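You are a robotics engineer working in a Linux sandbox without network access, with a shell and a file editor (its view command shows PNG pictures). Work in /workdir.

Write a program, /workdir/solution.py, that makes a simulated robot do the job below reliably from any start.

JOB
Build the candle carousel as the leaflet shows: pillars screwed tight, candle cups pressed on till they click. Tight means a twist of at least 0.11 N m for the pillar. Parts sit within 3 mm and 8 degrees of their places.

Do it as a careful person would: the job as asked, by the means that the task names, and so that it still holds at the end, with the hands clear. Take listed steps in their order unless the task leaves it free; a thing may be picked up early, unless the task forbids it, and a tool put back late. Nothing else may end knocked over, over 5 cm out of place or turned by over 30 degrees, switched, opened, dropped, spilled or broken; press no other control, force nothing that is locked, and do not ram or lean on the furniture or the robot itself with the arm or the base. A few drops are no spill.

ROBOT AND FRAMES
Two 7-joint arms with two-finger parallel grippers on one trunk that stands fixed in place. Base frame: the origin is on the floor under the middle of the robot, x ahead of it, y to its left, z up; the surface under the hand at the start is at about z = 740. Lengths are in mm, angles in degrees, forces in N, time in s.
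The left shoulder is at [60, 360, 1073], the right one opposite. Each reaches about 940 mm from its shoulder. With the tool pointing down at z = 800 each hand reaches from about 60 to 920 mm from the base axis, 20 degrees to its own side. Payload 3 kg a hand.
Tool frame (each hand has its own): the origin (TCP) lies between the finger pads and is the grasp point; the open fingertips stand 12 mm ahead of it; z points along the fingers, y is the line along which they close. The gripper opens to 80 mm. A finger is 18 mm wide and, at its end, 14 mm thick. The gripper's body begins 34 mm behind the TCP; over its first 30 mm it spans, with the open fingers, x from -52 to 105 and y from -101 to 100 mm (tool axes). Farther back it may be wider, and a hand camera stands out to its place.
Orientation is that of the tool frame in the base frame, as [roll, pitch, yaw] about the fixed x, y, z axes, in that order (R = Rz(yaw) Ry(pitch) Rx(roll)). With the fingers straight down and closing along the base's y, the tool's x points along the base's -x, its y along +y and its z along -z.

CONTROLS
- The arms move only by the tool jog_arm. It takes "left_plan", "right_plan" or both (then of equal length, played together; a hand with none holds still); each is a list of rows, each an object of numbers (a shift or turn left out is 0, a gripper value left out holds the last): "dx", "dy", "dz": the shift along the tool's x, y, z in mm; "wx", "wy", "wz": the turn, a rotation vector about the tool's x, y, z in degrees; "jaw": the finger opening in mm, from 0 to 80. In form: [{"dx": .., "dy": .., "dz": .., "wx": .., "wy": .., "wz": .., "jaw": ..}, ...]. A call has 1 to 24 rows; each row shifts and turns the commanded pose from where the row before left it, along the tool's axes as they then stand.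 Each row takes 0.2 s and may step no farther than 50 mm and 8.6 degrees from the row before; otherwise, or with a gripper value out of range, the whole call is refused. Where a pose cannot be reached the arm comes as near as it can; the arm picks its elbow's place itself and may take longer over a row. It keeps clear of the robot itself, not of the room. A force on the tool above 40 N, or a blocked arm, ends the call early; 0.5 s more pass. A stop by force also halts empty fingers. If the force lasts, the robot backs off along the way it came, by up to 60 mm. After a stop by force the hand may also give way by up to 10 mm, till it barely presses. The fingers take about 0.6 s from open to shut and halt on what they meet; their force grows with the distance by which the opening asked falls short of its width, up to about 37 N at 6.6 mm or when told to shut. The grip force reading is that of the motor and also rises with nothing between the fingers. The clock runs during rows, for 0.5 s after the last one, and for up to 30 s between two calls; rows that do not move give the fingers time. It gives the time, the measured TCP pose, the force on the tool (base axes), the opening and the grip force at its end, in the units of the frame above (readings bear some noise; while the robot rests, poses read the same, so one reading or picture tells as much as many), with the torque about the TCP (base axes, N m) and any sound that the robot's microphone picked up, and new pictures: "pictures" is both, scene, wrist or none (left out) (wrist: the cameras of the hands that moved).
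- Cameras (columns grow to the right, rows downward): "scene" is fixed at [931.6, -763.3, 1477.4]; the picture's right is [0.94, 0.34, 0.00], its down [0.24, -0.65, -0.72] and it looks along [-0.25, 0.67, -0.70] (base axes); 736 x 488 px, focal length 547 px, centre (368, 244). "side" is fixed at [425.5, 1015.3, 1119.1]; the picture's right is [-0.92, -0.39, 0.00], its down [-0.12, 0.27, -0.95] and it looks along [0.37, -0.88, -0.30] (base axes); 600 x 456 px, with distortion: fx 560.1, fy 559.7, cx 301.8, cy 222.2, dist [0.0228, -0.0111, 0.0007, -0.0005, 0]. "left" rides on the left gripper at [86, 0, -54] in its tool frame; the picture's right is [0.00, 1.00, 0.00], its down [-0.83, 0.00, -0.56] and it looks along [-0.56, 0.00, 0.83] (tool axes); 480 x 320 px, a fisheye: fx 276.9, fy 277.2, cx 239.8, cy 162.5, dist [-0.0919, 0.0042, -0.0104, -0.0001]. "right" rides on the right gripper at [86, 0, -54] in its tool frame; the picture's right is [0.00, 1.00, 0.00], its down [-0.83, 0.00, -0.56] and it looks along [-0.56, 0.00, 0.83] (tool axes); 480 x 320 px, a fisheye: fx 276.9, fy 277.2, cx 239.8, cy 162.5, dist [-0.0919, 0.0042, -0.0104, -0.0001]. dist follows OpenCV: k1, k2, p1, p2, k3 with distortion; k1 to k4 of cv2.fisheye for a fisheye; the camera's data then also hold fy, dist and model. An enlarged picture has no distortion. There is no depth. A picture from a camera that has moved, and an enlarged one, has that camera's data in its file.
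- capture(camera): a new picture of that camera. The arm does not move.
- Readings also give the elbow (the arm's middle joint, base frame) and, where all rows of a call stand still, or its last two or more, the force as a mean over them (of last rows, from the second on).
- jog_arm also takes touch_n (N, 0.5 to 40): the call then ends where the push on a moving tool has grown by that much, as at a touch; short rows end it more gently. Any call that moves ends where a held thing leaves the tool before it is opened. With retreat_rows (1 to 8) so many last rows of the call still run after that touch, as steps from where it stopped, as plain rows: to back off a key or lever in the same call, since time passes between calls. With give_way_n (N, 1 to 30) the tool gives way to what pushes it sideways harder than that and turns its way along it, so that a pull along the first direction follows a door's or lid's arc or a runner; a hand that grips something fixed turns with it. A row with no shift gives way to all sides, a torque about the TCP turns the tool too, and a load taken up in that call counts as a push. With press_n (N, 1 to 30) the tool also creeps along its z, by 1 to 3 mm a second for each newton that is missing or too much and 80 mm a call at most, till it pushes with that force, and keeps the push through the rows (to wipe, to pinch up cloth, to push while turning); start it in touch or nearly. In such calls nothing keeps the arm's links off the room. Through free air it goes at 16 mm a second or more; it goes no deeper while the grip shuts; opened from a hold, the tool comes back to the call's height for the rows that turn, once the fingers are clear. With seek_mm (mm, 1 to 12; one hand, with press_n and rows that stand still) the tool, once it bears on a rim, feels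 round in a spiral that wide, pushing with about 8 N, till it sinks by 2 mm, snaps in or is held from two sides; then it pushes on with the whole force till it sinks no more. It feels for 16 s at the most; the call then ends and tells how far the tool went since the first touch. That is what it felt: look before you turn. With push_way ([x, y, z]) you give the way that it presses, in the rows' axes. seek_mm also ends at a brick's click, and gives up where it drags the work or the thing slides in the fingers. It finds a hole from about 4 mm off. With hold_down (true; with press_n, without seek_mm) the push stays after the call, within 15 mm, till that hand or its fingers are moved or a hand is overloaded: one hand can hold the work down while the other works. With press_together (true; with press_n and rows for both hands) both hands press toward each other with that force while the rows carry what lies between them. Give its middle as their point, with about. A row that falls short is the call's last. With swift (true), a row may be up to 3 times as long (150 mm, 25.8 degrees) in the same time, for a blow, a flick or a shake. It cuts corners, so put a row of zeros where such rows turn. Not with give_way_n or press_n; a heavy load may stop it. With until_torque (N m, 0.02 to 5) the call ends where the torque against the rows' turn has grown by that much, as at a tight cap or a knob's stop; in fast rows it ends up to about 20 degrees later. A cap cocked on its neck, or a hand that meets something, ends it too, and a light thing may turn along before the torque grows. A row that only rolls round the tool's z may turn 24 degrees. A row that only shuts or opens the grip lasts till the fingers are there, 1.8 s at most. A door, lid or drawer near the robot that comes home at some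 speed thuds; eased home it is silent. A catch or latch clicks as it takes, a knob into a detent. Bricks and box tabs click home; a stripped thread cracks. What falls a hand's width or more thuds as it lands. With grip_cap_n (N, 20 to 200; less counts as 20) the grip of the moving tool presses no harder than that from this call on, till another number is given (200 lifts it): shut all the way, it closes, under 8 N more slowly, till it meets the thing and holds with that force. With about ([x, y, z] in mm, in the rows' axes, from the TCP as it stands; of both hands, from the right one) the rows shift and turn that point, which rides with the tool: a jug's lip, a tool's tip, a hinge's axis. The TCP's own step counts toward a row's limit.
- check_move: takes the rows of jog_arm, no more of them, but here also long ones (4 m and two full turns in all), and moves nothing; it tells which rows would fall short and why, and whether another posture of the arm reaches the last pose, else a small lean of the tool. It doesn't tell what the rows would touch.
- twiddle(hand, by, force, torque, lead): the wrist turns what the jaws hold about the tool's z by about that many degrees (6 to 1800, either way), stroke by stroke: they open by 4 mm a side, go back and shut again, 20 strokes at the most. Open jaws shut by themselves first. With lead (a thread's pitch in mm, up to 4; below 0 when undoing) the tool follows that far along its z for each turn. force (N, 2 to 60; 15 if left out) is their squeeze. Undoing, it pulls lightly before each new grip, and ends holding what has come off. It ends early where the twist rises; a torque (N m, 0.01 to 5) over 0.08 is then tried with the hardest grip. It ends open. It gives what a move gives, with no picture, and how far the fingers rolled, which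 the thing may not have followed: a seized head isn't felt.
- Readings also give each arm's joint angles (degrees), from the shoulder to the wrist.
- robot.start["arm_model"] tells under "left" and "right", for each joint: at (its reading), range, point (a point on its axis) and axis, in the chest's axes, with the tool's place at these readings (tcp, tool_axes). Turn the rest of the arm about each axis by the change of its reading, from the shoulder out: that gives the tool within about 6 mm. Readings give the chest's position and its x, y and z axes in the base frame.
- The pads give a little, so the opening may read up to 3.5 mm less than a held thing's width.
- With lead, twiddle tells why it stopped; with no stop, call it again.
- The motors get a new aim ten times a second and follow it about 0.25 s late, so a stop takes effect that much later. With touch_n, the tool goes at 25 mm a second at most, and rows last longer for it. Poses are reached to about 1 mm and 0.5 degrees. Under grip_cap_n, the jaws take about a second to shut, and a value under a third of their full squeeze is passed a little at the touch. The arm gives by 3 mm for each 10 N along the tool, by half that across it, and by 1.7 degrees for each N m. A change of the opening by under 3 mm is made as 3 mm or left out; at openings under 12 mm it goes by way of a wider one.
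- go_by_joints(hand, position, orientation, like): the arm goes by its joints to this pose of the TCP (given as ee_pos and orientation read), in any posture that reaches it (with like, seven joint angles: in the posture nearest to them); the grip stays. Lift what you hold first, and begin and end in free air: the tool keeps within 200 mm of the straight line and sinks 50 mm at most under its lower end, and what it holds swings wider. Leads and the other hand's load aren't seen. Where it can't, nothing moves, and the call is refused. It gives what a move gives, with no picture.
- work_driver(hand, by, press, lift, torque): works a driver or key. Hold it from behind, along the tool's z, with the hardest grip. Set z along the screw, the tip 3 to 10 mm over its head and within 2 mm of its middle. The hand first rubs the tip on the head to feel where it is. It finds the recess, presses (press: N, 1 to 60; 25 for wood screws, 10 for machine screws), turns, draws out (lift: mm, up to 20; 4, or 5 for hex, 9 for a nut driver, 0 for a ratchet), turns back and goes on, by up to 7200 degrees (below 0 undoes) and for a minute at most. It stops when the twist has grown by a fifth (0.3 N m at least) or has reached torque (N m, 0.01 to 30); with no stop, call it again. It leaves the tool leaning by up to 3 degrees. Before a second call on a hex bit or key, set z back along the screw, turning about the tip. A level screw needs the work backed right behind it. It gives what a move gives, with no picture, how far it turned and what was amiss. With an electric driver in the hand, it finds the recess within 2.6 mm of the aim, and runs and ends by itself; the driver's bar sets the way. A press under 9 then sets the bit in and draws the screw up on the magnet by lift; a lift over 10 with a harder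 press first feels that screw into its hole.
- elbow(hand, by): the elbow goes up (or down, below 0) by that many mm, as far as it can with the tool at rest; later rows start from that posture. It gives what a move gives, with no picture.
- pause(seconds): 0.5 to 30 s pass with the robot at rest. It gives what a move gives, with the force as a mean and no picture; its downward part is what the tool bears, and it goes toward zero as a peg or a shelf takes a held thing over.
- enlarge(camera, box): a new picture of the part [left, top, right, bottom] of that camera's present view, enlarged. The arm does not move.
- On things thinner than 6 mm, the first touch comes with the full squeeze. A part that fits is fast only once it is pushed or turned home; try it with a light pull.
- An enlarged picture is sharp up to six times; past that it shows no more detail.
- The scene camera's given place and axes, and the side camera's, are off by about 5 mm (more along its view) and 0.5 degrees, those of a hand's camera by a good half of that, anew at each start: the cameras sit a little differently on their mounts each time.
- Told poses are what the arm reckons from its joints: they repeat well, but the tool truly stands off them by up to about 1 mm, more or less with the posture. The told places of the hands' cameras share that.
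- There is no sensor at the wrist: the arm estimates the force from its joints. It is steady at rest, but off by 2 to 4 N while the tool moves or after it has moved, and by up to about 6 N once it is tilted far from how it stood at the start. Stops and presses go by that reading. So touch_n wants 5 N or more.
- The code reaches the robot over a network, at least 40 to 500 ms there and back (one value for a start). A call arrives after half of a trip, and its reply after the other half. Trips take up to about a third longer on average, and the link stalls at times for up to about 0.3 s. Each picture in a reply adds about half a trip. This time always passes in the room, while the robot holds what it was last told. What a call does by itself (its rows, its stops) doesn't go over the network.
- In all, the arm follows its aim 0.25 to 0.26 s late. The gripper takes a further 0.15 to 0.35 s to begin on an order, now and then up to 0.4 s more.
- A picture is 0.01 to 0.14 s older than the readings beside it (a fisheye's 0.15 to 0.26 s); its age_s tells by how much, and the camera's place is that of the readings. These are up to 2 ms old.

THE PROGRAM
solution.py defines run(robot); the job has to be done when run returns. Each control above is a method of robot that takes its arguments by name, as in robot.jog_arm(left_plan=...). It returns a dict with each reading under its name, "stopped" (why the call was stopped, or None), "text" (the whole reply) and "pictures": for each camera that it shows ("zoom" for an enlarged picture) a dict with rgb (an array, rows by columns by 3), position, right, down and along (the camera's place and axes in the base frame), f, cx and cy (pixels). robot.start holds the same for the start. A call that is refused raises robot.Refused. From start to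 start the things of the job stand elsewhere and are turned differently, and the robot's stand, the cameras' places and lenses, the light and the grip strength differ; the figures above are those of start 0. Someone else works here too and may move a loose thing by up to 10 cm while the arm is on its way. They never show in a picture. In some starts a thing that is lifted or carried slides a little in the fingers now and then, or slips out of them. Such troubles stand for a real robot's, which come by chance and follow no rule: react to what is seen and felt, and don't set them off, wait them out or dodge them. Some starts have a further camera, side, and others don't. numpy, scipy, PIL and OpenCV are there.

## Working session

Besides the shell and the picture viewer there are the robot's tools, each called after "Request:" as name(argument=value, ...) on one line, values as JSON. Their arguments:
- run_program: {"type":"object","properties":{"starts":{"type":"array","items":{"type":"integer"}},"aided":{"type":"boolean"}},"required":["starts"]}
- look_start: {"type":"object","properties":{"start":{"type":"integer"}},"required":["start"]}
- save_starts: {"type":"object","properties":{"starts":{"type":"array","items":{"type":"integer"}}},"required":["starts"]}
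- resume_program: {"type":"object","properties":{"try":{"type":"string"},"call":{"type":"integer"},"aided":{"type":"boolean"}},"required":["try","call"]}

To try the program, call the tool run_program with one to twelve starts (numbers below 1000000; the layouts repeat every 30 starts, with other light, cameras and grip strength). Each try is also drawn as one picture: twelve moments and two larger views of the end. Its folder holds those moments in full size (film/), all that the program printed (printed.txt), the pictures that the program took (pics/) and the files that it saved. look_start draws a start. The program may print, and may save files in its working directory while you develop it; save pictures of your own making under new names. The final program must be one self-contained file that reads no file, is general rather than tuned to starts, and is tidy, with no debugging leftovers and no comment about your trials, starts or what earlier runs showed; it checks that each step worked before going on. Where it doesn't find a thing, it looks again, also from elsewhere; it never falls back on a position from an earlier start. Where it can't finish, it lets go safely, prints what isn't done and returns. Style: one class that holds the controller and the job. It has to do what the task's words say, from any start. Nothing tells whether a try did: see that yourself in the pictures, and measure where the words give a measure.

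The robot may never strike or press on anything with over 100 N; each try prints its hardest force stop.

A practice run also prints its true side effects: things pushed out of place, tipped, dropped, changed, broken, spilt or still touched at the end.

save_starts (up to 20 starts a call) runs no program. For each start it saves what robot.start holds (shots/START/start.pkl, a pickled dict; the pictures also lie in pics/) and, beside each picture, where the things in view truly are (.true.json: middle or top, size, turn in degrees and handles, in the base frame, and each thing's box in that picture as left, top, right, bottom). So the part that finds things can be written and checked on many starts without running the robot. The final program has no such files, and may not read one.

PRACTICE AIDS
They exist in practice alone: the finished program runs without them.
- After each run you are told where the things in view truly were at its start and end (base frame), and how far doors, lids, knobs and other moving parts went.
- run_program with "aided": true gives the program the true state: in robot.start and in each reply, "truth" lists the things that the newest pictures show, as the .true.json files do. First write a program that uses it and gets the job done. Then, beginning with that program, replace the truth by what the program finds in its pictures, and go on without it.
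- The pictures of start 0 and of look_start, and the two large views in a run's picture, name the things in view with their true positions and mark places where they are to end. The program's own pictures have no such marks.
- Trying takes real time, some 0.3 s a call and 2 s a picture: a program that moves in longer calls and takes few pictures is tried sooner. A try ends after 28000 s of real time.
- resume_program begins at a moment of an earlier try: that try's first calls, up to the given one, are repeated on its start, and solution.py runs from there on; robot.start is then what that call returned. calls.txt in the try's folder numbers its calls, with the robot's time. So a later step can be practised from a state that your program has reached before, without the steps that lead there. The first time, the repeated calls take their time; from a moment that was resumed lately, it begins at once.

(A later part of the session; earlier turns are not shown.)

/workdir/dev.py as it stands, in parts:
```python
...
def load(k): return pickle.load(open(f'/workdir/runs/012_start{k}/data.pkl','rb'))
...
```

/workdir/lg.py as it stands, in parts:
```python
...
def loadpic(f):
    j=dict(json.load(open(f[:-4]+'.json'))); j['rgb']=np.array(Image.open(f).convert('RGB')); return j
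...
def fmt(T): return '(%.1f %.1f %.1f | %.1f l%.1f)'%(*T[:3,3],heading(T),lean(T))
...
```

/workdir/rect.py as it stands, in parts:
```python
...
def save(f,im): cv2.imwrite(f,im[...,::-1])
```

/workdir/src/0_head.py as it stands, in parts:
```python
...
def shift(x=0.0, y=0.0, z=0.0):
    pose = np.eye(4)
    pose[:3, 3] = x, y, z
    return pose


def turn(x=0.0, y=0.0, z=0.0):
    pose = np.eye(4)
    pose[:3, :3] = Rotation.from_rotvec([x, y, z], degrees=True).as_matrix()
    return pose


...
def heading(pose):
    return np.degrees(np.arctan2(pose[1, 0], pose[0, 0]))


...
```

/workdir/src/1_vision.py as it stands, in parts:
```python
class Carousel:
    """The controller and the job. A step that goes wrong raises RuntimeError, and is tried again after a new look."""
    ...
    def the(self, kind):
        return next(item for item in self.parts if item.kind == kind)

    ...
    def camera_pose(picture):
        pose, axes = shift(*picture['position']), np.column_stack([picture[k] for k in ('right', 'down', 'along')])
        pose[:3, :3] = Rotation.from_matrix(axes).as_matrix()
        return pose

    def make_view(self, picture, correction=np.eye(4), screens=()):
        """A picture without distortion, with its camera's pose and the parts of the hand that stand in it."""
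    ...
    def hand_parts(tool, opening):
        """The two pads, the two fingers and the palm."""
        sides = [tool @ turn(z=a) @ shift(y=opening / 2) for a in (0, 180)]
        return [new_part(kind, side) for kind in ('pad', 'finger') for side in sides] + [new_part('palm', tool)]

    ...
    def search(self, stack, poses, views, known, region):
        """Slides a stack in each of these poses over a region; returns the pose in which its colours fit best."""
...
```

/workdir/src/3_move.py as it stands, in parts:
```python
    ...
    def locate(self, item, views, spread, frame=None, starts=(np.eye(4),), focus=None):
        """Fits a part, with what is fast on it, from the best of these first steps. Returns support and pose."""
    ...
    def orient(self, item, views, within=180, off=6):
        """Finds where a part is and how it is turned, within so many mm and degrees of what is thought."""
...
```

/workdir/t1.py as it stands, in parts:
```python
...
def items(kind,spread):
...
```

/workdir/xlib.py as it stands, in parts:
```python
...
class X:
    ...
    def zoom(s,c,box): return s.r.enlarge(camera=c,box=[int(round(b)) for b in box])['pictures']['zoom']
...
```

Request:
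run_program(starts=[240,245,246,247,251,255,258,259,260,261,262,263])

```text
start 240: the program ran to its end; ended at 1442 s after 583 calls; force stops 0; side effects: none; picture: runs/037_start240/film.png
truly, at the start (base frame, mm): carousel base middle [673.0, -16.0, 761.0], turned 176.0 degrees; carousel platter middle [708.0, 209.0, 825.0], turned 103.0 degrees; dog figure middle [706.0, -363.0, 763.0], turned 32.0 degrees; doghouse figure middle [859.0, -418.0, 762.0], turned 158.0 degrees; fir tree figure middle [706.0, -300.0, 766.0], turned -66.0 degrees; crossbeam middle [650.0, 417.0, 746.0], turned -113.0 degrees; fan wheel middle [837.0, 426.0, 765.0], turned -32.0 degrees; red candle middle [787.0, -199.0, 786.0], turned -94.0 degrees; red candle middle [785.0, -241.0, 786.0], turned -94.0 degrees; red candle middle [782.0, -282.0, 786.0], turned -94.0 degrees; red candle middle [779.0, -324.0, 786.0], turned -94.0 degrees; pillar middle [776.0, -372.0, 819.0], turned -4.0 degrees; pillar middle [773.0, -422.0, 819.0], turned -4.0 degrees; candle cup middle [697.0, -230.0, 754.0], turned 150.0 degrees; candle cup middle [620.0, -188.0, 754.0], turned 42.0 degrees; candle cup middle [579.0, -253.0, 754.0], turned 61.0 degrees
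truly, at the end (base frame, mm): carousel base middle [663.0, -5.0, 761.0], turned 159.0 degrees; carousel platter middle [664.0, -5.0, 849.0], turned 99.0 degrees; dog figure middle [654.0, -37.0, 793.0], turned -21.0 degrees; doghouse figure middle [697.0, 1.0, 792.0], turned -21.0 degrees; fir tree figure middle [642.0, 22.0, 796.0], turned -162.0 degrees; crossbeam middle [664.0, -6.0, 891.0], turned -21.0 degrees; fan wheel middle [663.0, -5.0, 943.0], turned -66.0 degrees; red candle middle [699.0, -86.0, 810.0], turned -51.0 degrees; red candle middle [628.0, 75.0, 810.0], turned -160.0 degrees; red candle middle [583.0, -41.0, 810.0], turned -171.0 degrees; red candle middle [744.0, 31.0, 810.0], turned 82.0 degrees; pillar middle [729.0, -30.0, 832.0], turned -21.0 degrees; pillar middle [598.0, 20.0, 832.0], turned 30.0 degrees; candle cup middle [699.0, -85.0, 774.0], turned -65.0 degrees; candle cup middle [743.0, 31.0, 774.0], turned -21.0 degrees; candle cup middle [628.0, 75.0, 774.0], turned 67.0 degrees
The carousel is built.

start 245: the program ran to its end; ended at 1511 s after 577 calls; force stops 0; side effects: none; picture: runs/037_start245/film.png
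truly, at the start (base frame, mm): carousel base middle [774.0, -19.0, 761.0], turned -92.0 degrees; carousel platter middle [631.0, 201.0, 825.0], turned -100.0 degrees; dog figure middle [579.0, 89.0, 763.0], turned 102.0 degrees; doghouse figure middle [804.0, -493.0, 762.0], turned -56.0 degrees; fir tree figure middle [874.0, -285.0, 766.0], turned -13.0 degrees; crossbeam middle [630.0, 368.0, 746.0], turned 119.0 degrees; fan wheel middle [820.0, 280.0, 765.0], turned 119.0 degrees; red candle middle [789.0, -178.0, 786.0], turned -90.0 degrees; red candle middle [789.0, -220.0, 786.0], turned -90.0 degrees; red candle middle [789.0, -262.0, 786.0], turned -90.0 degrees; red candle middle [789.0, -304.0, 786.0], turned -90.0 degrees; pillar middle [789.0, -352.0, 819.0], turned 0.0 degrees; pillar middle [789.0, -402.0, 819.0], turned 0.0 degrees; candle cup middle [586.0, -200.0, 754.0], turned 120.0 degrees; candle cup middle [604.0, -319.0, 754.0], turned 150.0 degrees; candle cup middle [695.0, -323.0, 754.0], turned 60.0 degrees
truly, at the end (base frame, mm): carousel base middle [668.0, -47.0, 761.0], turned -177.0 degrees; carousel platter middle [668.0, -47.0, 849.0], turned 62.0 degrees; dog figure middle [664.0, -14.0, 793.0], turned -177.0 degrees; doghouse figure middle [639.0, -66.0, 792.0], turned 2.0 degrees; fir tree figure middle [697.0, -63.0, 796.0], turned -26.0 degrees; crossbeam middle [668.0, -47.0, 891.0], turned -177.0 degrees; fan wheel middle [667.0, -47.0, 943.0], turned 93.0 degrees; red candle middle [609.0, -112.0, 810.0], turned -87.0 degrees; red candle middle [602.0, 12.0, 810.0], turned 154.0 degrees; red candle middle [733.0, -105.0, 810.0], turned -24.0 degrees; red candle middle [726.0, 19.0, 810.0], turned 154.0 degrees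; pillar middle [738.0, -43.0, 832.0], turned 13.0 degrees; pillar middle [598.0, -50.0, 832.0], turned 23.0 degrees; candle cup middle [726.0, 18.0, 774.0], turned 138.0 degrees; candle cup middle [603.0, 12.0, 774.0], turned -15.0 degrees; candle cup middle [733.0, -106.0, 774.0], turned 75.0 degrees
Looking again, because the left hand does not reach its goal.
The carousel is built.

start 246: the program ran to its end; ended at 1273 s after 541 calls; force stops 0; side effects: none; picture: runs/037_start246/film.png
truly, at the start (base frame, mm): carousel base middle [776.0, -111.0, 761.0], turned 86.0 degrees; carousel platter middle [622.0, 143.0, 825.0], turned -13.0 degrees; dog figure middle [890.0, -276.0, 763.0], turned -140.0 degrees; doghouse figure middle [651.0, -541.0, 762.0], turned -76.0 degrees; fir tree figure middle [906.0, -495.0, 766.0], turned -20.0 degrees; crossbeam middle [633.0, 329.0, 746.0], turned 97.0 degrees; fan wheel middle [888.0, 304.0, 765.0], turned -127.0 degrees; red candle middle [783.0, -272.0, 786.0], turned -88.0 degrees; red candle middle [785.0, -314.0, 786.0], turned -88.0 degrees; red candle middle [786.0, -356.0, 786.0], turned -88.0 degrees; red candle middle [788.0, -398.0, 786.0], turned -88.0 degrees; pillar middle [790.0, -446.0, 819.0], turned 2.0 degrees; pillar middle [791.0, -496.0, 819.0], turned 2.0 degrees; candle cup middle [665.0, -472.0, 754.0], turned -103.0 degrees; candle cup middle [658.0, -299.0, 754.0], turned 113.0 degrees; candle cup middle [675.0, -417.0, 754.0], turned -134.0 degrees
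truly, at the end (base frame, mm): carousel base middle [658.0, -46.0, 761.0], turned 17.0 degrees; carousel platter middle [658.0, -45.0, 849.0], turned 17.0 degrees; dog figure middle [670.0, -76.0, 793.0], turned 17.0 degrees; doghouse figure middle [681.0, -20.0, 792.0], turned 16.0 degrees; fir tree figure middle [625.0, -38.0, 796.0], turned -47.0 degrees; crossbeam middle [658.0, -45.0, 891.0], turned 17.0 degrees; fan wheel middle [658.0, -46.0, 943.0], turned -163.0 degrees; red candle middle [580.0, -4.0, 810.0], turned 171.0 degrees; red candle middle [736.0, -87.0, 810.0], turned -13.0 degrees; red candle middle [699.0, 32.0, 810.0], turned -73.0 degrees; red candle middle [617.0, -123.0, 810.0], turned -58.0 degrees; pillar middle [725.0, -25.0, 832.0], turned 22.0 degrees; pillar middle [591.0, -66.0, 832.0], turned 53.0 degrees; candle cup middle [735.0, -87.0, 774.0], turned -41.0 degrees; candle cup middle [699.0, 32.0, 774.0], turned 146.0 degrees; candle cup middle [581.0, -4.0, 774.0], turned 108.0 degrees
Looking again, because the beam is no longer where it was.
The carousel is built.

start 247: the program ran to its end; ended at 1949 s after 709 calls; force stops 0; side effects: none; picture: runs/037_start247/film.png
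truly, at the start (base frame, mm): carousel base middle [783.0, 49.0, 761.0], turned 2.0 degrees; carousel platter middle [591.0, 177.0, 825.0], turned -6.0 degrees; dog figure middle [892.0, -99.0, 763.0], turned -102.0 degrees; doghouse figure middle [629.0, -97.0, 762.0], turned 152.0 degrees; fir tree figure middle [610.0, -368.0, 766.0], turned -10.0 degrees; crossbeam middle [714.0, 353.0, 746.0], turned 66.0 degrees; fan wheel middle [919.0, 315.0, 765.0], turned 135.0 degrees; red candle middle [788.0, -122.0, 786.0], turned -88.0 degrees; red candle middle [790.0, -164.0, 786.0], turned -88.0 degrees; red candle middle [791.0, -206.0, 786.0], turned -88.0 degrees; red candle middle [793.0, -248.0, 786.0], turned -88.0 degrees; pillar middle [795.0, -296.0, 819.0], turned 2.0 degrees; pillar middle [797.0, -346.0, 819.0], turned 2.0 degrees; candle cup middle [656.0, -202.0, 754.0], turned 51.0 degrees; candle cup middle [609.0, 8.0, 754.0], turned 31.0 degrees; candle cup middle [629.0, -421.0, 754.0], turned 123.0 degrees
truly, at the end (base frame, mm): carousel base middle [655.0, -36.0, 761.0], turned -12.0 degrees; carousel platter middle [655.0, -36.0, 849.0], turned -14.0 degrees; dog figure middle [647.0, -71.0, 793.0], turned -104.0 degrees; doghouse figure middle [688.0, -27.0, 792.0], turned 167.0 degrees; fir tree figure middle [631.0, -13.0, 796.0], turned -129.0 degrees; crossbeam middle [655.0, -36.0, 891.0], turned 168.0 degrees; fan wheel middle [656.0, -36.0, 943.0], turned 76.0 degrees; red candle middle [581.0, -84.0, 810.0], turned -117.0 degrees; red candle middle [729.0, 11.0, 810.0], turned -90.0 degrees; red candle middle [703.0, -110.0, 810.0], turned -39.0 degrees; red candle middle [608.0, 38.0, 810.0], turned 79.0 degrees; pillar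 middle [724.0, -51.0, 832.0], turned -4.0 degrees; pillar middle [587.0, -22.0, 832.0], turned 19.0 degrees; candle cup middle [729.0, 11.0, 774.0], turned -61.0 degrees; candle cup middle [582.0, -84.0, 774.0], turned 21.0 degrees; candle cup middle [703.0, -110.0, 774.0], turned 126.0 degrees
Looking again, because the right hand was stopped on its way: stopped in row 6 (right hand): the held thing left the tool; the commanded pose is now the measured one.
Looking again, because the left hand was stopped on its way: stopped in row 5 (left hand): the held thing left the tool; the commanded pose is now the measured one.
Looking again, because the dog is not to be seen.
The carousel is built.

start 251: the program ran to its end; ended at 1301 s after 529 calls; force stops 0; side effects: none; picture: runs/037_start251/film.png
truly, at the start (base frame, mm): carousel base middle [757.0, 4.0, 761.0], turned -86.0 degrees; carousel platter middle [618.0, 226.0, 825.0], turned -85.0 degrees; dog figure middle [652.0, -194.0, 763.0], turned 3.0 degrees; doghouse figure middle [584.0, -85.0, 762.0], turned 82.0 degrees; fir tree figure middle [933.0, -189.0, 766.0], turned 146.0 degrees; crossbeam middle [667.0, 401.0, 746.0], turned -149.0 degrees; fan wheel middle [782.0, 237.0, 765.0], turned 86.0 degrees; red candle middle [801.0, -169.0, 786.0], turned -88.0 degrees; red candle middle [802.0, -211.0, 786.0], turned -88.0 degrees; red candle middle [804.0, -253.0, 786.0], turned -88.0 degrees; red candle middle [806.0, -295.0, 786.0], turned -88.0 degrees; pillar middle [807.0, -343.0, 819.0], turned 2.0 degrees; pillar middle [809.0, -393.0, 819.0], turned 2.0 degrees; candle cup middle [568.0, 34.0, 754.0], turned -8.0 degrees; candle cup middle [689.0, -264.0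, 754.0], turned 162.0 degrees; candle cup middle [724.0, -176.0, 754.0], turned -162.0 degrees
truly, at the end (base frame, mm): carousel base middle [686.0, -22.0, 761.0], turned -171.0 degrees; carousel platter middle [686.0, -21.0, 849.0], turned -110.0 degrees; dog figure middle [694.0, -54.0, 793.0], turned 10.0 degrees; doghouse figure middle [711.0, 1.0, 792.0], turned -170.0 degrees; fir tree figure middle [654.0, -10.0, 796.0], turned -85.0 degrees; crossbeam middle [686.0, -22.0, 891.0], turned -171.0 degrees; fan wheel middle [685.0, -22.0, 943.0], turned 55.0 degrees; red candle middle [757.0, -74.0, 810.0], turned -21.0 degrees; red candle middle [634.0, -93.0, 810.0], turned -80.0 degrees; red candle middle [615.0, 30.0, 810.0], turned 160.0 degrees; red candle middle [737.0, 49.0, 810.0], turned 174.0 degrees; pillar middle [755.0, -11.0, 832.0], turned 10.0 degrees; pillar middle [616.0, -33.0, 832.0], turned 42.0 degrees; candle cup middle [615.0, 30.0, 774.0], turned -18.0 degrees; candle cup middle [634.0, -93.0, 774.0], turned 157.0 degrees; candle cup middle [756.0, -74.0, 774.0], turned 23.0 degrees
The carousel is built.

start 255: the program ran to its end; ended at 1527 s after 592 calls; force stops 0; side effects: none; picture: runs/037_start255/film.png
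truly, at the start (base frame, mm): carousel base middle [784.0, 35.0, 761.0], turned -90.0 degrees; carousel platter middle [620.0, 276.0, 825.0], turned -102.0 degrees; dog figure middle [636.0, -431.0, 763.0], turned -86.0 degrees; doghouse figure middle [619.0, 94.0, 762.0], turned -4.0 degrees; fir tree figure middle [698.0, -250.0, 766.0], turned -82.0 degrees; crossbeam middle [668.0, 457.0, 746.0], turned -95.0 degrees; fan wheel middle [941.0, 341.0, 765.0], turned 43.0 degrees; red candle middle [776.0, -124.0, 786.0], turned -91.0 degrees; red candle middle [775.0, -166.0, 786.0], turned -91.0 degrees; red candle middle [774.0, -208.0, 786.0], turned -91.0 degrees; red candle middle [773.0, -250.0, 786.0], turned -91.0 degrees; pillar middle [773.0, -298.0, 819.0], turned -1.0 degrees; pillar middle [772.0, -348.0, 819.0], turned -1.0 degrees; candle cup middle [575.0, -112.0, 754.0], turned 49.0 degrees; candle cup middle [736.0, -444.0, 754.0], turned -87.0 degrees; candle cup middle [593.0, -255.0, 754.0], turned 61.0 degrees
truly, at the end (base frame, mm): carousel base middle [658.0, -13.0, 761.0], turned 170.0 degrees; carousel platter middle [658.0, -13.0, 849.0], turned -127.0 degrees; dog figure middle [656.0, -47.0, 793.0], turned -8.0 degrees; doghouse figure middle [689.0, 0.0, 792.0], turned -7.0 degrees; fir tree figure middle [631.0, 7.0, 796.0], turned -89.0 degrees; crossbeam middle [658.0, -13.0, 891.0], turned -10.0 degrees; fan wheel middle [658.0, -13.0, 943.0], turned -52.0 degrees; red candle middle [585.0, -64.0, 810.0], turned -99.0 degrees; red candle middle [607.0, 59.0, 810.0], turned -177.0 degrees; red candle middle [708.0, -86.0, 810.0], turned -40.0 degrees; red candle middle [729.0, 37.0, 810.0], turned -86.0 degrees; pillar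 middle [726.0, -26.0, 832.0], turned -3.0 degrees; pillar middle [589.0, -1.0, 832.0], turned 19.0 degrees; candle cup middle [729.0, 37.0, 774.0], turned -125.0 degrees; candle cup middle [708.0, -85.0, 774.0], turned -19.0 degrees; candle cup middle [607.0, 58.0, 774.0], turned 36.0 degrees
The carousel is built.

start 258: the program ran to its end; ended at 1630 s after 649 calls; force stops 0; side effects: none; picture: runs/037_start258/film.png
truly, at the start (base frame, mm): carousel base middle [783.0, -7.0, 761.0], turned -100.0 degrees; carousel platter middle [708.0, 204.0, 825.0], turned -104.0 degrees; dog figure middle [862.0, -210.0, 763.0], turned 104.0 degrees; doghouse figure middle [671.0, -196.0, 762.0], turned 103.0 degrees; fir tree figure middle [679.0, -362.0, 766.0], turned -10.0 degrees; crossbeam middle [588.0, 387.0, 746.0], turned 73.0 degrees; fan wheel middle [875.0, 385.0, 765.0], turned -82.0 degrees; red candle middle [769.0, -176.0, 786.0], turned -83.0 degrees; red candle middle [774.0, -217.0, 786.0], turned -83.0 degrees; red candle middle [779.0, -259.0, 786.0], turned -83.0 degrees; red candle middle [784.0, -301.0, 786.0], turned -83.0 degrees; pillar middle [790.0, -348.0, 819.0], turned 7.0 degrees; pillar middle [797.0, -398.0, 819.0], turned 7.0 degrees; candle cup middle [557.0, 121.0, 754.0], turned 45.0 degrees; candle cup middle [654.0, -486.0, 754.0], turned -74.0 degrees; candle cup middle [600.0, -26.0, 754.0], turned -45.0 degrees
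truly, at the end (base frame, mm): carousel base middle [666.0, -40.0, 761.0], turned -175.0 degrees; carousel platter middle [666.0, -39.0, 849.0], turned -113.0 degrees; dog figure middle [672.0, -72.0, 793.0], turned 8.0 degrees; doghouse figure middle [693.0, -19.0, 792.0], turned -172.0 degrees; fir tree figure middle [635.0, -26.0, 796.0], turned -78.0 degrees; crossbeam middle [666.0, -40.0, 891.0], turned -175.0 degrees; fan wheel middle [666.0, -39.0, 943.0], turned -142.0 degrees; red candle middle [722.0, 27.0, 810.0], turned -71.0 degrees; red candle middle [734.0, -97.0, 810.0], turned -24.0 degrees; red candle middle [599.0, 17.0, 810.0], turned 155.0 degrees; red candle middle [610.0, -107.0, 810.0], turned -70.0 degrees; pillar middle [736.0, -34.0, 832.0], turned 12.0 degrees; pillar middle [596.0, -46.0, 832.0], turned 35.0 degrees; candle cup middle [723.0, 27.0, 774.0], turned 65.0 degrees; candle cup middle [610.0, -107.0, 774.0], turned -89.0 degrees; candle cup middle [599.0, 17.0, 774.0], turned 158.0 degrees
Looking again, because the cup is no longer where it was.
The carousel is built.

start 259: the program ran to its end; ended at 1357 s after 592 calls; force stops 0; side effects: none; picture: runs/037_start259/film.png
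truly, at the start (base frame, mm): carousel base middle [744.0, 100.0, 761.0], turned -90.0 degrees; carousel platter middle [630.0, 292.0, 825.0], turned -83.0 degrees; dog figure middle [887.0, 112.0, 763.0], turned 5.0 degrees; doghouse figure middle [897.0, -313.0, 762.0], turned -105.0 degrees; fir tree figure middle [954.0, -377.0, 766.0], turned -37.0 degrees; crossbeam middle [765.0, 555.0, 746.0], turned 167.0 degrees; fan wheel middle [815.0, 338.0, 765.0], turned 178.0 degrees; red candle middle [740.0, -125.0, 786.0], turned -93.0 degrees; red candle middle [738.0, -167.0, 786.0], turned -93.0 degrees; red candle middle [736.0, -209.0, 786.0], turned -93.0 degrees; red candle middle [734.0, -251.0, 786.0], turned -93.0 degrees; pillar middle [732.0, -299.0, 819.0], turned -3.0 degrees; pillar middle [729.0, -349.0, 819.0], turned -3.0 degrees; candle cup middle [594.0, 170.0, 754.0], turned -169.0 degrees; candle cup middle [816.0, -192.0, 754.0], turned -8.0 degrees; candle cup middle [666.0, -152.0, 754.0], turned 120.0 degrees
truly, at the end (base frame, mm): carousel base middle [667.0, 1.0, 761.0], turned -177.0 degrees; carousel platter middle [668.0, 1.0, 849.0], turned 63.0 degrees; dog figure middle [664.0, 35.0, 793.0], turned -176.0 degrees; doghouse figure middle [639.0, -18.0, 792.0], turned 2.0 degrees; fir tree figure middle [698.0, -14.0, 796.0], turned 70.0 degrees; crossbeam middle [667.0, 1.0, 891.0], turned -177.0 degrees; fan wheel middle [668.0, 1.0, 943.0], turned 153.0 degrees; red candle middle [608.0, -64.0, 810.0], turned -87.0 degrees; red candle middle [602.0, 60.0, 810.0], turned 153.0 degrees; red candle middle [732.0, -59.0, 810.0], turned -27.0 degrees; red candle middle [727.0, 65.0, 810.0], turned -74.0 degrees; pillar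 middle [737.0, 4.0, 832.0], turned 5.0 degrees; pillar middle [597.0, -2.0, 832.0], turned 36.0 degrees; candle cup middle [726.0, 66.0, 774.0], turned -151.0 degrees; candle cup middle [608.0, -64.0, 774.0], turned -109.0 degrees; candle cup middle [602.0, 60.0, 774.0], turned 48.0 degrees
Looking again, because the fan is not where it was.
The carousel is built.

start 260: the program ran to its end; ended at 1592 s after 667 calls; force stops 1, the hardest at 40 N; side effects: none; picture: runs/037_start260/film.png
truly, at the start (base frame, mm): carousel base middle [730.0, -10.0, 761.0], turned -90.0 degrees; carousel platter middle [677.0, 244.0, 825.0], turned -107.0 degrees; dog figure middle [650.0, -362.0, 763.0], turned -130.0 degrees; doghouse figure middle [692.0, -234.0, 762.0], turned -31.0 degrees; fir tree figure middle [912.0, -110.0, 766.0], turned -45.0 degrees; crossbeam middle [607.0, 471.0, 746.0], turned -85.0 degrees; fan wheel middle [752.0, 443.0, 765.0], turned 164.0 degrees; red candle middle [780.0, -161.0, 786.0], turned -87.0 degrees; red candle middle [782.0, -203.0, 786.0], turned -87.0 degrees; red candle middle [784.0, -245.0, 786.0], turned -87.0 degrees; red candle middle [786.0, -287.0, 786.0], turned -87.0 degrees; pillar middle [789.0, -335.0, 819.0], turned 3.0 degrees; pillar middle [791.0, -385.0, 819.0], turned 3.0 degrees; candle cup middle [709.0, -169.0, 754.0], turned -117.0 degrees; candle cup middle [817.0, -465.0, 754.0], turned -61.0 degrees; candle cup middle [704.0, -344.0, 754.0], turned 23.0 degrees
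truly, at the end (base frame, mm): carousel base middle [658.0, -36.0, 761.0], turned -170.0 degrees; carousel platter middle [658.0, -36.0, 849.0], turned -110.0 degrees; dog figure middle [667.0, -68.0, 793.0], turned 12.0 degrees; doghouse figure middle [684.0, -13.0, 792.0], turned 11.0 degrees; fir tree figure middle [626.0, -25.0, 796.0], turned -5.0 degrees; crossbeam middle [658.0, -37.0, 891.0], turned 10.0 degrees; fan wheel middle [658.0, -36.0, 943.0], turned 129.0 degrees; red candle middle [707.0, 36.0, 810.0], turned -95.0 degrees; red candle middle [730.0, -86.0, 810.0], turned -20.0 degrees; red candle middle [608.0, -109.0, 810.0], turned -79.0 degrees; red candle middle [586.0, 14.0, 810.0], turned 176.0 degrees; pillar middle [727.0, -24.0, 832.0], turned 18.0 degrees; pillar middle [589.0, -49.0, 832.0], turned 29.0 degrees; candle cup middle [708.0, 36.0, 774.0], turned -79.0 degrees; candle cup middle [608.0, -108.0, 774.0], turned -20.0 degrees; candle cup middle [730.0, -86.0, 774.0], turned 75.0 degrees
Looking again, because the right hand was stopped on its way: stopped in row 2 (right hand): the force on the tool passed its limit at 40 N (the readings are from after the stop); the commanded pose is now the measured one.
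Looking again, because the fingers missed the cup.
Looking again, because the left hand was stopped on its way: stopped in row 5 (left hand): the held thing left the tool; the commanded pose is now the measured one.
The carousel is built.

start 261: the program ran to its end; ended at 1554 s after 616 calls; force stops 0; side effects: none; picture: runs/037_start261/film.png
truly, at the start (base frame, mm): carousel base middle [695.0, 109.0, 761.0], turned -85.0 degrees; carousel platter middle [608.0, 328.0, 825.0], turned -161.0 degrees; dog figure middle [604.0, -337.0, 763.0], turned -122.0 degrees; doghouse figure middle [677.0, -318.0, 762.0], turned -84.0 degrees; fir tree figure middle [779.0, -422.0, 766.0], turned -86.0 degrees; crossbeam middle [684.0, 595.0, 746.0], turned 18.0 degrees; fan wheel middle [830.0, 408.0, 765.0], turned 84.0 degrees; red candle middle [768.0, -60.0, 786.0], turned -86.0 degrees; red candle middle [771.0, -102.0, 786.0], turned -86.0 degrees; red candle middle [773.0, -144.0, 786.0], turned -86.0 degrees; red candle middle [776.0, -186.0, 786.0], turned -86.0 degrees; pillar middle [779.0, -233.0, 819.0], turned 4.0 degrees; pillar middle [782.0, -283.0, 819.0], turned 4.0 degrees; candle cup middle [615.0, -134.0, 754.0], turned -56.0 degrees; candle cup middle [871.0, -1.0, 754.0], turned 96.0 degrees; candle cup middle [850.0, -109.0, 754.0], turned 42.0 degrees
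truly, at the end (base frame, mm): carousel base middle [648.0, 27.0, 761.0], turned 173.0 degrees; carousel platter middle [648.0, 28.0, 849.0], turned -130.0 degrees; dog figure middle [645.0, -7.0, 793.0], turned -11.0 degrees; doghouse figure middle [680.0, 39.0, 792.0], turned -8.0 degrees; fir tree figure middle [622.0, 49.0, 796.0], turned 174.0 degrees; crossbeam middle [649.0, 27.0, 891.0], turned -6.0 degrees; fan wheel middle [648.0, 27.0, 943.0], turned 50.0 degrees; red candle middle [579.0, -28.0, 810.0], turned -112.0 degrees; red candle middle [594.0, 96.0, 810.0], turned 161.0 degrees; red candle middle [703.0, -42.0, 810.0], turned -36.0 degrees; red candle middle [717.0, 81.0, 810.0], turned -83.0 degrees; pillar middle [718.0, 19.0, 832.0], turned 2.0 degrees; pillar middle [579.0, 35.0, 832.0], turned 24.0 degrees; candle cup middle [717.0, 82.0, 774.0], turned -145.0 degrees; candle cup middle [594.0, 96.0, 774.0], turned -17.0 degrees; candle cup middle [579.0, -27.0, 774.0], turned -132.0 degrees
Looking again, because the platter is no longer where it was.
The carousel is built.

start 262: the program ran to its end; ended at 1417 s after 543 calls; force stops 0; side effects: none; picture: runs/037_start262/film.png
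truly, at the start (base frame, mm): carousel base middle [744.0, -1.0, 761.0], turned -88.0 degrees; carousel platter middle [604.0, 208.0, 825.0], turned -124.0 degrees; dog figure middle [885.0, -167.0, 763.0], turned -117.0 degrees; doghouse figure middle [625.0, -409.0, 762.0], turned -2.0 degrees; fir tree figure middle [916.0, -387.0, 766.0], turned 144.0 degrees; crossbeam middle [606.0, 504.0, 746.0], turned 77.0 degrees; fan wheel middle [855.0, 376.0, 765.0], turned 7.0 degrees; red candle middle [797.0, -170.0, 786.0], turned -90.0 degrees; red candle middle [797.0, -212.0, 786.0], turned -90.0 degrees; red candle middle [797.0, -254.0, 786.0], turned -90.0 degrees; red candle middle [797.0, -296.0, 786.0], turned -90.0 degrees; pillar middle [797.0, -344.0, 819.0], turned 0.0 degrees; pillar middle [797.0, -394.0, 819.0], turned 0.0 degrees; candle cup middle [723.0, -192.0, 754.0], turned -173.0 degrees; candle cup middle [564.0, 32.0, 754.0], turned 74.0 degrees; candle cup middle [691.0, -509.0, 754.0], turned -175.0 degrees
truly, at the end (base frame, mm): carousel base middle [704.0, -40.0, 761.0], turned -175.0 degrees; carousel platter middle [704.0, -39.0, 849.0], turned -115.0 degrees; dog figure middle [710.0, -73.0, 793.0], turned 6.0 degrees; doghouse figure middle [732.0, -20.0, 792.0], turned 5.0 degrees; fir tree figure middle [674.0, -25.0, 796.0], turned 91.0 degrees; crossbeam middle [705.0, -40.0, 891.0], turned -175.0 degrees; fan wheel middle [705.0, -39.0, 943.0], turned -24.0 degrees; red candle middle [772.0, -96.0, 810.0], turned -24.0 degrees; red candle middle [649.0, -107.0, 810.0], turned -83.0 degrees; red candle middle [637.0, 16.0, 810.0], turned 156.0 degrees; red candle middle [760.0, 28.0, 810.0], turned 158.0 degrees;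 pillar middle [774.0, -33.0, 832.0], turned 10.0 degrees; pillar middle [635.0, -46.0, 832.0], turned 25.0 degrees; candle cup middle [772.0, -96.0, 774.0], turned -14.0 degrees; candle cup middle [761.0, 28.0, 774.0], turned 48.0 degrees; candle cup middle [648.0, -107.0, 774.0], turned 176.0 degrees
The carousel is built.

start 263: the program ran to its end; ended at 1506 s after 586 calls; force stops 0; side effects: none; picture: runs/037_start263/film.png
truly, at the start (base frame, mm): carousel base middle [753.0, 46.0, 761.0], turned -13.0 degrees; carousel platter middle [636.0, 274.0, 825.0], turned 6.0 degrees; dog figure middle [878.0, -132.0, 763.0], turned -66.0 degrees; doghouse figure middle [644.0, -123.0, 762.0], turned 4.0 degrees; fir tree figure middle [625.0, -308.0, 766.0], turned -166.0 degrees; crossbeam middle [668.0, 497.0, 746.0], turned 62.0 degrees; fan wheel middle [819.0, 283.0, 765.0], turned 0.0 degrees; red candle middle [748.0, -129.0, 786.0], turned -88.0 degrees; red candle middle [750.0, -171.0, 786.0], turned -88.0 degrees; red candle middle [751.0, -213.0, 786.0], turned -88.0 degrees; red candle middle [753.0, -255.0, 786.0], turned -88.0 degrees; pillar middle [755.0, -303.0, 819.0], turned 2.0 degrees; pillar middle [756.0, -353.0, 819.0], turned 2.0 degrees; candle cup middle [600.0, -263.0, 754.0], turned -91.0 degrees; candle cup middle [829.0, -315.0, 754.0], turned 0.0 degrees; candle cup middle [684.0, -371.0, 754.0], turned 111.0 degrees
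truly, at the end (base frame, mm): carousel base middle [663.0, 22.0, 761.0], turned -8.0 degrees; carousel platter middle [663.0, 22.0, 849.0], turned -5.0 degrees; dog figure middle [662.0, -12.0, 793.0], turned -7.0 degrees; doghouse figure middle [694.0, 37.0, 792.0], turned -9.0 degrees; fir tree figure middle [635.0, 43.0, 796.0], turned -169.0 degrees; crossbeam middle [664.0, 21.0, 891.0], turned 172.0 degrees; fan wheel middle [663.0, 22.0, 943.0], turned -36.0 degrees; red candle middle [716.0, -48.0, 810.0], turned -34.0 degrees; red candle middle [610.0, 92.0, 810.0], turned -81.0 degrees; red candle middle [593.0, -31.0, 810.0], turned -97.0 degrees; red candle middle [733.0, 75.0, 810.0], turned -64.0 degrees; pillar middle [732.0, 13.0, 832.0], turned 11.0 degrees; pillar middle [594.0, 32.0, 832.0], turned 30.0 degrees; candle cup middle [733.0, 75.0, 774.0], turned 179.0 degrees; candle cup middle [716.0, -48.0, 774.0], turned -1.0 degrees; candle cup middle [593.0, -31.0, 774.0], turned 72.0 degrees
Looking again, because the way the dog sits in the fingers leaves the hand no room.
The carousel is built.
```

```bash
cd /workdir && cp solution.py final_v2.py; cat mont.py; ls runs/037_start247 runs/037_start247/pics | head -30; ls runs/037_start247/pics/*.png | wc -l; head -5 runs/037_start247/calls.txt; cat runs/037_start247/pics/010_*.json | head -c 900
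```

```text
import sys, numpy as np
from PIL import Image, ImageDraw
out=sys.argv[1]; cols=int(sys.argv[2]); sc=float(sys.argv[3]); fs=sys.argv[4:]
ims=[Image.open(f).convert('RGB') for f in fs]
ims=[i.resize((int(i.width*sc),int(i.height*sc)),Image.LANCZOS) if sc!=1 else i for i in ims]
w=max(i.width for i in ims);h=max(i.height for i in ims)
rows=(len(ims)+cols-1)//cols
M=Image.new('RGB',(w*cols,h*rows))
for k,i in enumerate(ims):
    ImageDraw.Draw(i).text((3,3),'/'.join(fs[k].split('/')[-3:]).replace('/pics','').replace('.png',''),fill=(255,255,0))
    M.paste(i,(k%cols*w,k//cols*h))
M.save(out)
runs/037_start247:
calls.txt
film
film.png
pics
printed.txt
solution.py

runs/037_start247/pics:
000_left.json
000_left.png
000_right.json
000_right.png
000_scene.json
000_scene.png
000_side.json
000_side.png
004_zoom.json
004_zoom.png
005_zoom.json
005_zoom.png
006_left.json
006_left.png
010_zoom.json
010_zoom.png
011_zoom.json
011_zoom.png
012_right.json
012_right.png
016_left.json
200
1 4.2 s jog_arm
2 5.2 s jog_arm
3 5.5 s enlarge
4 5.9 s enlarge
5 6.6 s capture
{"position": [533.0, -330.3, 1154.0], "right": [0.0011, 1.0, 0.001], "down": [0.8281, -0.0015, 0.5605], "along": [0.5605, 0.0002, -0.8281], "f": 700.1, "cx": 675.0, "cy": -119.3, "age_s": 0.188}
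```

```bash
cd /workdir && ls runs/037_start247/pics/*.png | xargs -n1 basename | sed 's/.png//' | tr '\n' ' '; echo; cat runs/037_start247/printed.txt | head; ls runs/037_start247/film
```

```text
000_left 000_right 000_scene 000_side 004_zoom 005_zoom 006_left 010_zoom 011_zoom 012_right 016_left 020_right 021_zoom 023_zoom 024_zoom 025_zoom 027_zoom 036_right 041_zoom 046_right 051_left 055_right 059_left 064_right 065_zoom 068_right 069_zoom 074_right 078_zoom 081_zoom 088_right 090_left 094_right 098_left 103_right 104_zoom 107_right 108_zoom 113_right 117_zoom 121_zoom 129_right 133_left 137_right 140_left 145_right 146_zoom 149_right 150_zoom 154_right 158_zoom 160_zoom 166_zoom 173_left 177_left 184_left 191_right 195_zoom 198_right 199_zoom 202_zoom 230_right 233_right 238_zoom 240_right 241_zoom 243_zoom 271_right 279_left 283_left 286_left 287_left 289_zoom 298_left 304_right 307_right 313_right 316_right 320_zoom 322_right 323_zoom 325_zoom 330_zoom 334_right 341_left 342_zoom 344_left 345_zoom 353_right 356_right 362_right 365_right 369_zoom 373_right 374_zoom 376_zoom 381_zoom 385_right 387_right 388_zoom 390_right 391_zoom 399_left 402_left 407_left 414_right 419_zoom 421_zoom 429_right 432_zoom 434_zoom 437_zoom 443_zoom 447_right 451_zoom 454_right 455_zoom 457_zoom 462_zoom 466_right 474_left 478_zoom 483_left 486_right 489_left 492_right 497_right 498_zoom 500_right 501_zoom 507_left 511_zoom 515_left 516_zoom 518_zoom 529_left 537_right 541_zoom 544_right 545_zoom 548_zoom 558_right 563_right 567_zoom 570_right 571_zoom 573_zoom 583_right 587_right 592_zoom 595_right 596_zoom 598_zoom 608_right 611_right 615_zoom 617_right 618_zoom 620_zoom 629_right 632_right 636_zoom 638_right 639_zoom 641_zoom 647_right 650_right 654_zoom 657_right 658_zoom 660_zoom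 669_right 673_right 677_zoom 679_right 680_zoom 682_zoom 689_right 694_left 698_left 702_left 703_left 706_left 707_zoom 717_left 720_left 724_left 726_left 727_left 729_left 730_zoom 738_left 740_left 742_right 747_left 750_right 753_left 756_right 759_left 763_right 
Looking again, because the right hand was stopped on its way: stopped in row 6 (right hand): the held thing left the tool; the commanded pose is now the measured one.
Looking again, because the left hand was stopped on its way: stopped in row 5 (left hand): the held thing left the tool; the commanded pose is now the measured one.
Looking again, because the dog is not to be seen.
The carousel is built.
00_0s.png
01_58s.png
02_110s.png
03_222s.png
04_324s.png
05_457s.png
06_630s.png
07_864s.png
08_1143s.png
09_1431s.png
10_1675s.png
11_1949s.png
```

```bash
cd /workdir && P=runs/037_start247/pics; python3 - <<'E'
from PIL import Image,ImageDraw
import glob,os
fs=[f for f in sorted(glob.glob('/workdir/runs/037_start247/pics/*zoom.png')) if 335<int(os.path.basename(f)[:3])<465]
M=Image.new('RGB',(6*240,3*240))
for k,f in enumerate(fs[:18]):
    i=Image.open(f).convert('RGB').resize((240,240)); ImageDraw.Draw(i).text((3,3),os.path.basename(f),fill=(255,255,0)); M.paste(i,(k%6*240,k//6*240))
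M.save('/tmp/m.png')
E
```

```text
(no output)
```

View /tmp/m.png

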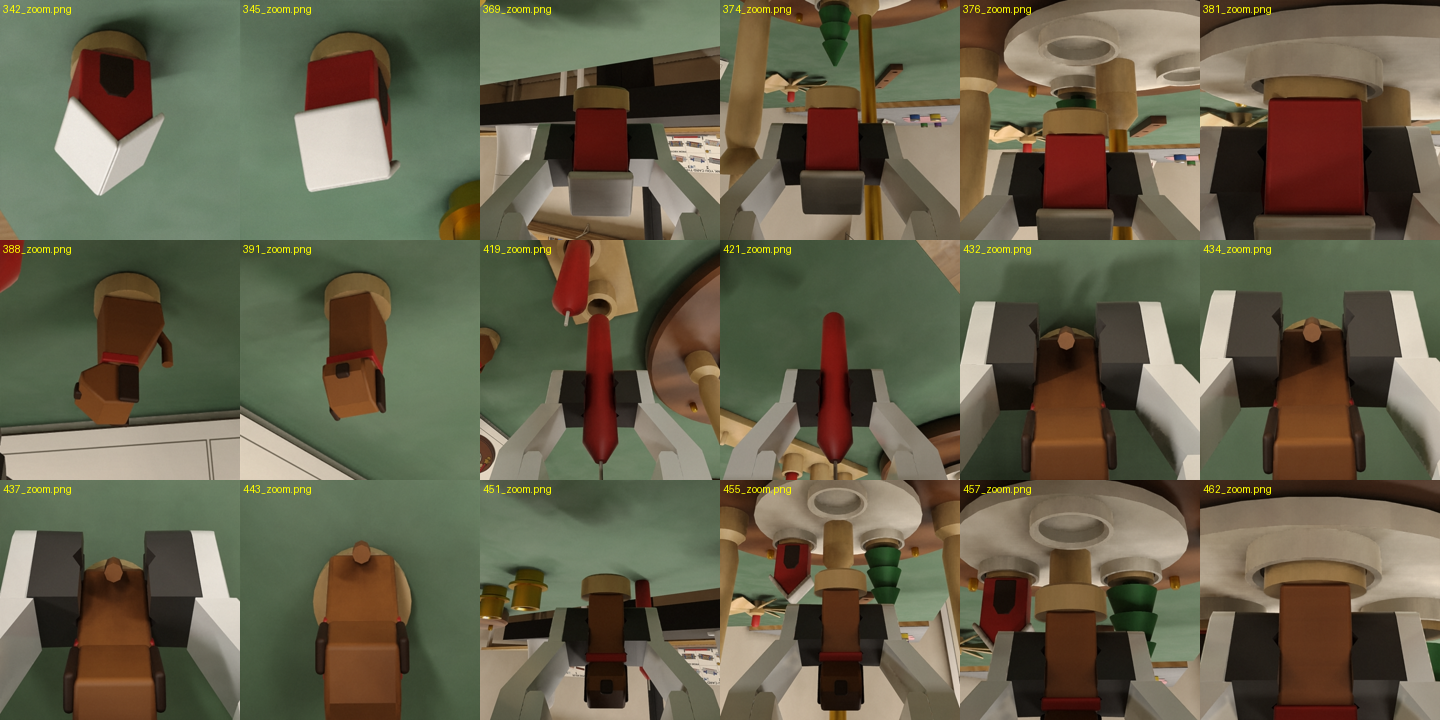

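```bash
cd /workdir && python3 - <<'E'
import json,numpy as np
for n in ('388_zoom','391_zoom','429_right','432_zoom','434_zoom','437_zoom','443_zoom','447_right','451_zoom','455_zoom'):
    j=json.load(open(f'runs/037_start247/pics/{n}.json')); r=np.array(j['right']); a=np.array(j['along']); d=np.array(j['down'])
    x=-0.56*a-0.83*d; z=0.83*a-0.56*d
    print(n,j['position'],'az %.0f tilt %.0f'%(np.degrees(np.arctan2(x[1],x[0])),np.degrees(np.arcsin(x[2]))))
E
python3 mont.py /tmp/m.png 3 1 runs/037_start247/pics/{387_right,429_right,447_right}.png
```

```text
388_zoom [689.1, -98.3, 902.4] az 180 tilt -10
391_zoom [791.0, -275.8, 901.9] az -120 tilt -10
429_right [908.9, -80.6, 917.1] az 47 tilt 43
432_zoom [909.4, -81.7, 862.3] az 47 tilt 43
434_zoom [909.5, -81.9, 892.1] az 47 tilt 43
437_zoom [672.9, -344.1, 886.3] az 150 tilt 43
443_zoom [673.2, -343.3, 906.7] az 150 tilt 43
447_right [779.0, -412.8, 823.4] az -32 tilt -30
451_zoom [785.2, -422.5, 798.5] az -34 tilt -30
455_zoom [618.8, -170.1, 840.5] az -104 tilt -30
```

View /tmp/m.png

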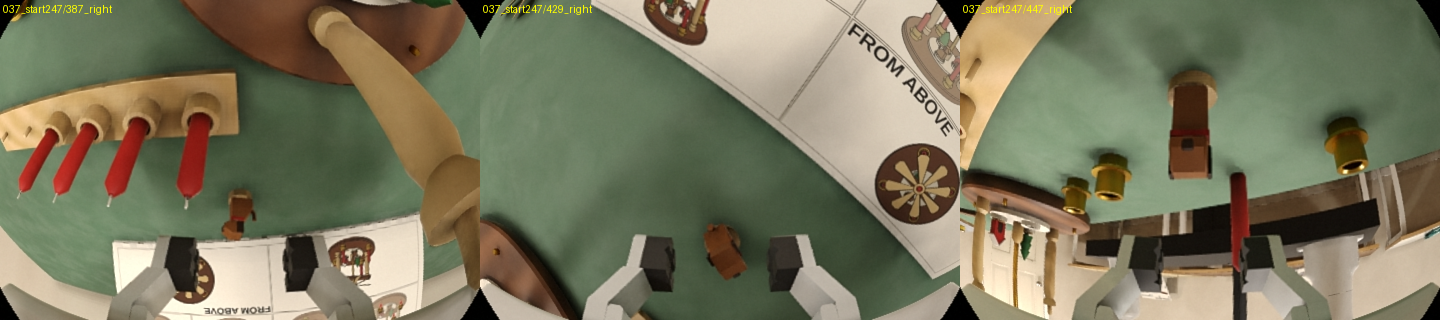

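```bash
cd /workdir && cat > q5.py <<'E'
from lg import *
D='/workdir/runs/037_start247/pics/'
st=pickle.load(open(sorted(glob.glob('/workdir/shots/*/start.pkl'))[0],'rb'))
c=Carousel(SimpleNamespace(start=st))
def view(n,opening):
    p=loadpic(D+n+'.png'); w=json.load(open(D+WIDE[n]+'.json')) if n in WIDE else p
    tool=c.camera_pose(w)@np.linalg.inv(c.mounts['right']); tool[:3,3]+=np.array(p['position'])-w['position']
    return c.make_view(p,np.eye(4),c.hand_parts(tool,opening)),tool
WIDE={'388_zoom':'387_right','391_zoom':'390_right','432_zoom':'429_right','434_zoom':'429_right'}
dog=c.the('dog'); c.parts=[dog]
def scan(views,pos,off):
    out=[]
    for a in range(-180,180,15):
        dog.pose=shift(*pos)@turn(z=a); q,p=c.locate(dog,views,(off,off,0,0,0,10)); out.append((round(q,2),round(heading(p)),*p[:2,3].round(1)))
    print([tuple(map(float,o)) for o in sorted(out)[::-1][:9]])
V=[view(n,33)[0] for n in ('388_zoom','391_zoom')]
scan(V,(892,-97,740),6)
v,t=view('432_zoom',15); print(t[:3,3])
scan([v],(892,-97,740),3)
for a in (-102,):
    dog.pose=shift(892,-97,740)@turn(z=a); print(c.orient(dog,[v],45,3),fmt(dog.pose))
E
python3 q5.py
```

```text
[(0.2, -104.0, 889.3, -98.4), (0.18, -103.0, 889.3, -98.3), (0.16, -110.0, 889.5, -99.6), (0.13, 72.0, 888.9, -100.9), (0.13, 71.0, 888.9, -101.0), (0.12, 180.0, 889.6, -99.7), (0.12, -133.0, 889.6, -99.8), (0.11, -20.0, 889.4, -98.2), (0.11, -24.0, 889.2, -98.0)]
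[ 890.26402287 -100.22182377  763.86476026]
[(0.14, -42.0, 890.9, -96.8), (0.13, -42.0, 891.0, -96.8), (0.11, 151.0, 895.3, -100.9), (0.1, 136.0, 896.1, -100.5), (0.1, 47.0, 889.3, -100.4), (0.1, -111.0, 889.4, -100.1), (0.09, -51.0, 890.4, -95.9), (0.08, 157.0, 893.9, -100.4), (0.08, 34.0, 889.7, -97.1)]
0.13335290326575322 (891.0 -96.9 740.0 | -42.6 l0.0)
```

```bash
cd /workdir && python3 - <<'E'
import re,glob
wrap=lambda a,p=360:(a+p/2)%p-p/2
rows=[]
for f in sorted(glob.glob('runs/0[23]*/printed.txt')):
    L=open(f).read().split('\n')
    for i,l in enumerate(L):
        m=re.search(r'PICK (dog|house) (\w+) score ([\d.]+) az (-?\d+) tilt (-?\d+) \(.*\| (-?[\d.]+) l([\d.]+)\)',l)
        if m and float(m[7])<5:
            held=None
            for k in L[i+1:i+60]:
                if 'PICK' in k: break
                if 'HELD' in k: held=k
                o=re.search(r'opening ([\d.]+)',k)
                if o and held:
                    h=re.search(r'\| (-?[\d.]+) l([\d.]+)\).*?(yaw (-?[\d.]+))?$',held)
                    az=float(m[4]); rows.append((m[1],round(wrap(float(m[6])-az)),int(m[5]),float(o[1]),round(wrap(float(h[1])-az)),h[4],f[5:17])); break
sq={}
for r in sorted(rows):
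    if abs(wrap(r[1],90))>5 or r[2]>30: print(r)
    else: sq.setdefault((r[0],abs(round(r[1]/90))),[]).append(r[3])
for k,v in sq.items(): print(k,len(v),min(v),max(v))
E
```

```text
('dog', -150, 0, 13.5, 177, '0.4', '022_start152')
('dog', -150, 20, 13.5, 179, '1.0', '022_start156')
('dog', -135, 0, 22.4, -134, '0.9', '030_start212')
('dog', -135, 20, 22.1, -141, '-2.0', '033_start186')
('dog', -135, 20, 22.2, -140, '-1.7', '027_start186')
('dog', -120, 33, 22.5, -125, '-4.2', '028_start187')
('dog', -105, 20, 18.5, -86, '2.5', '023_start172')
('house', -105, 0, 19.6, -93, '-3.0', '022_start158')
('house', -60, 0, 20.4, -88, '179.1', '021_start143')
('house', 150, 0, 20.0, -180, '0.0', '023_start168')
('dog', 2) 6 13.4 13.6
('dog', 1) 50 18.2 19.2
('dog', 0) 4 13.3 13.6
('house', 2) 32 17.4 20.0
('house', 1) 15 19.5 25.0
('house', 0) 27 17.3 20.0
```

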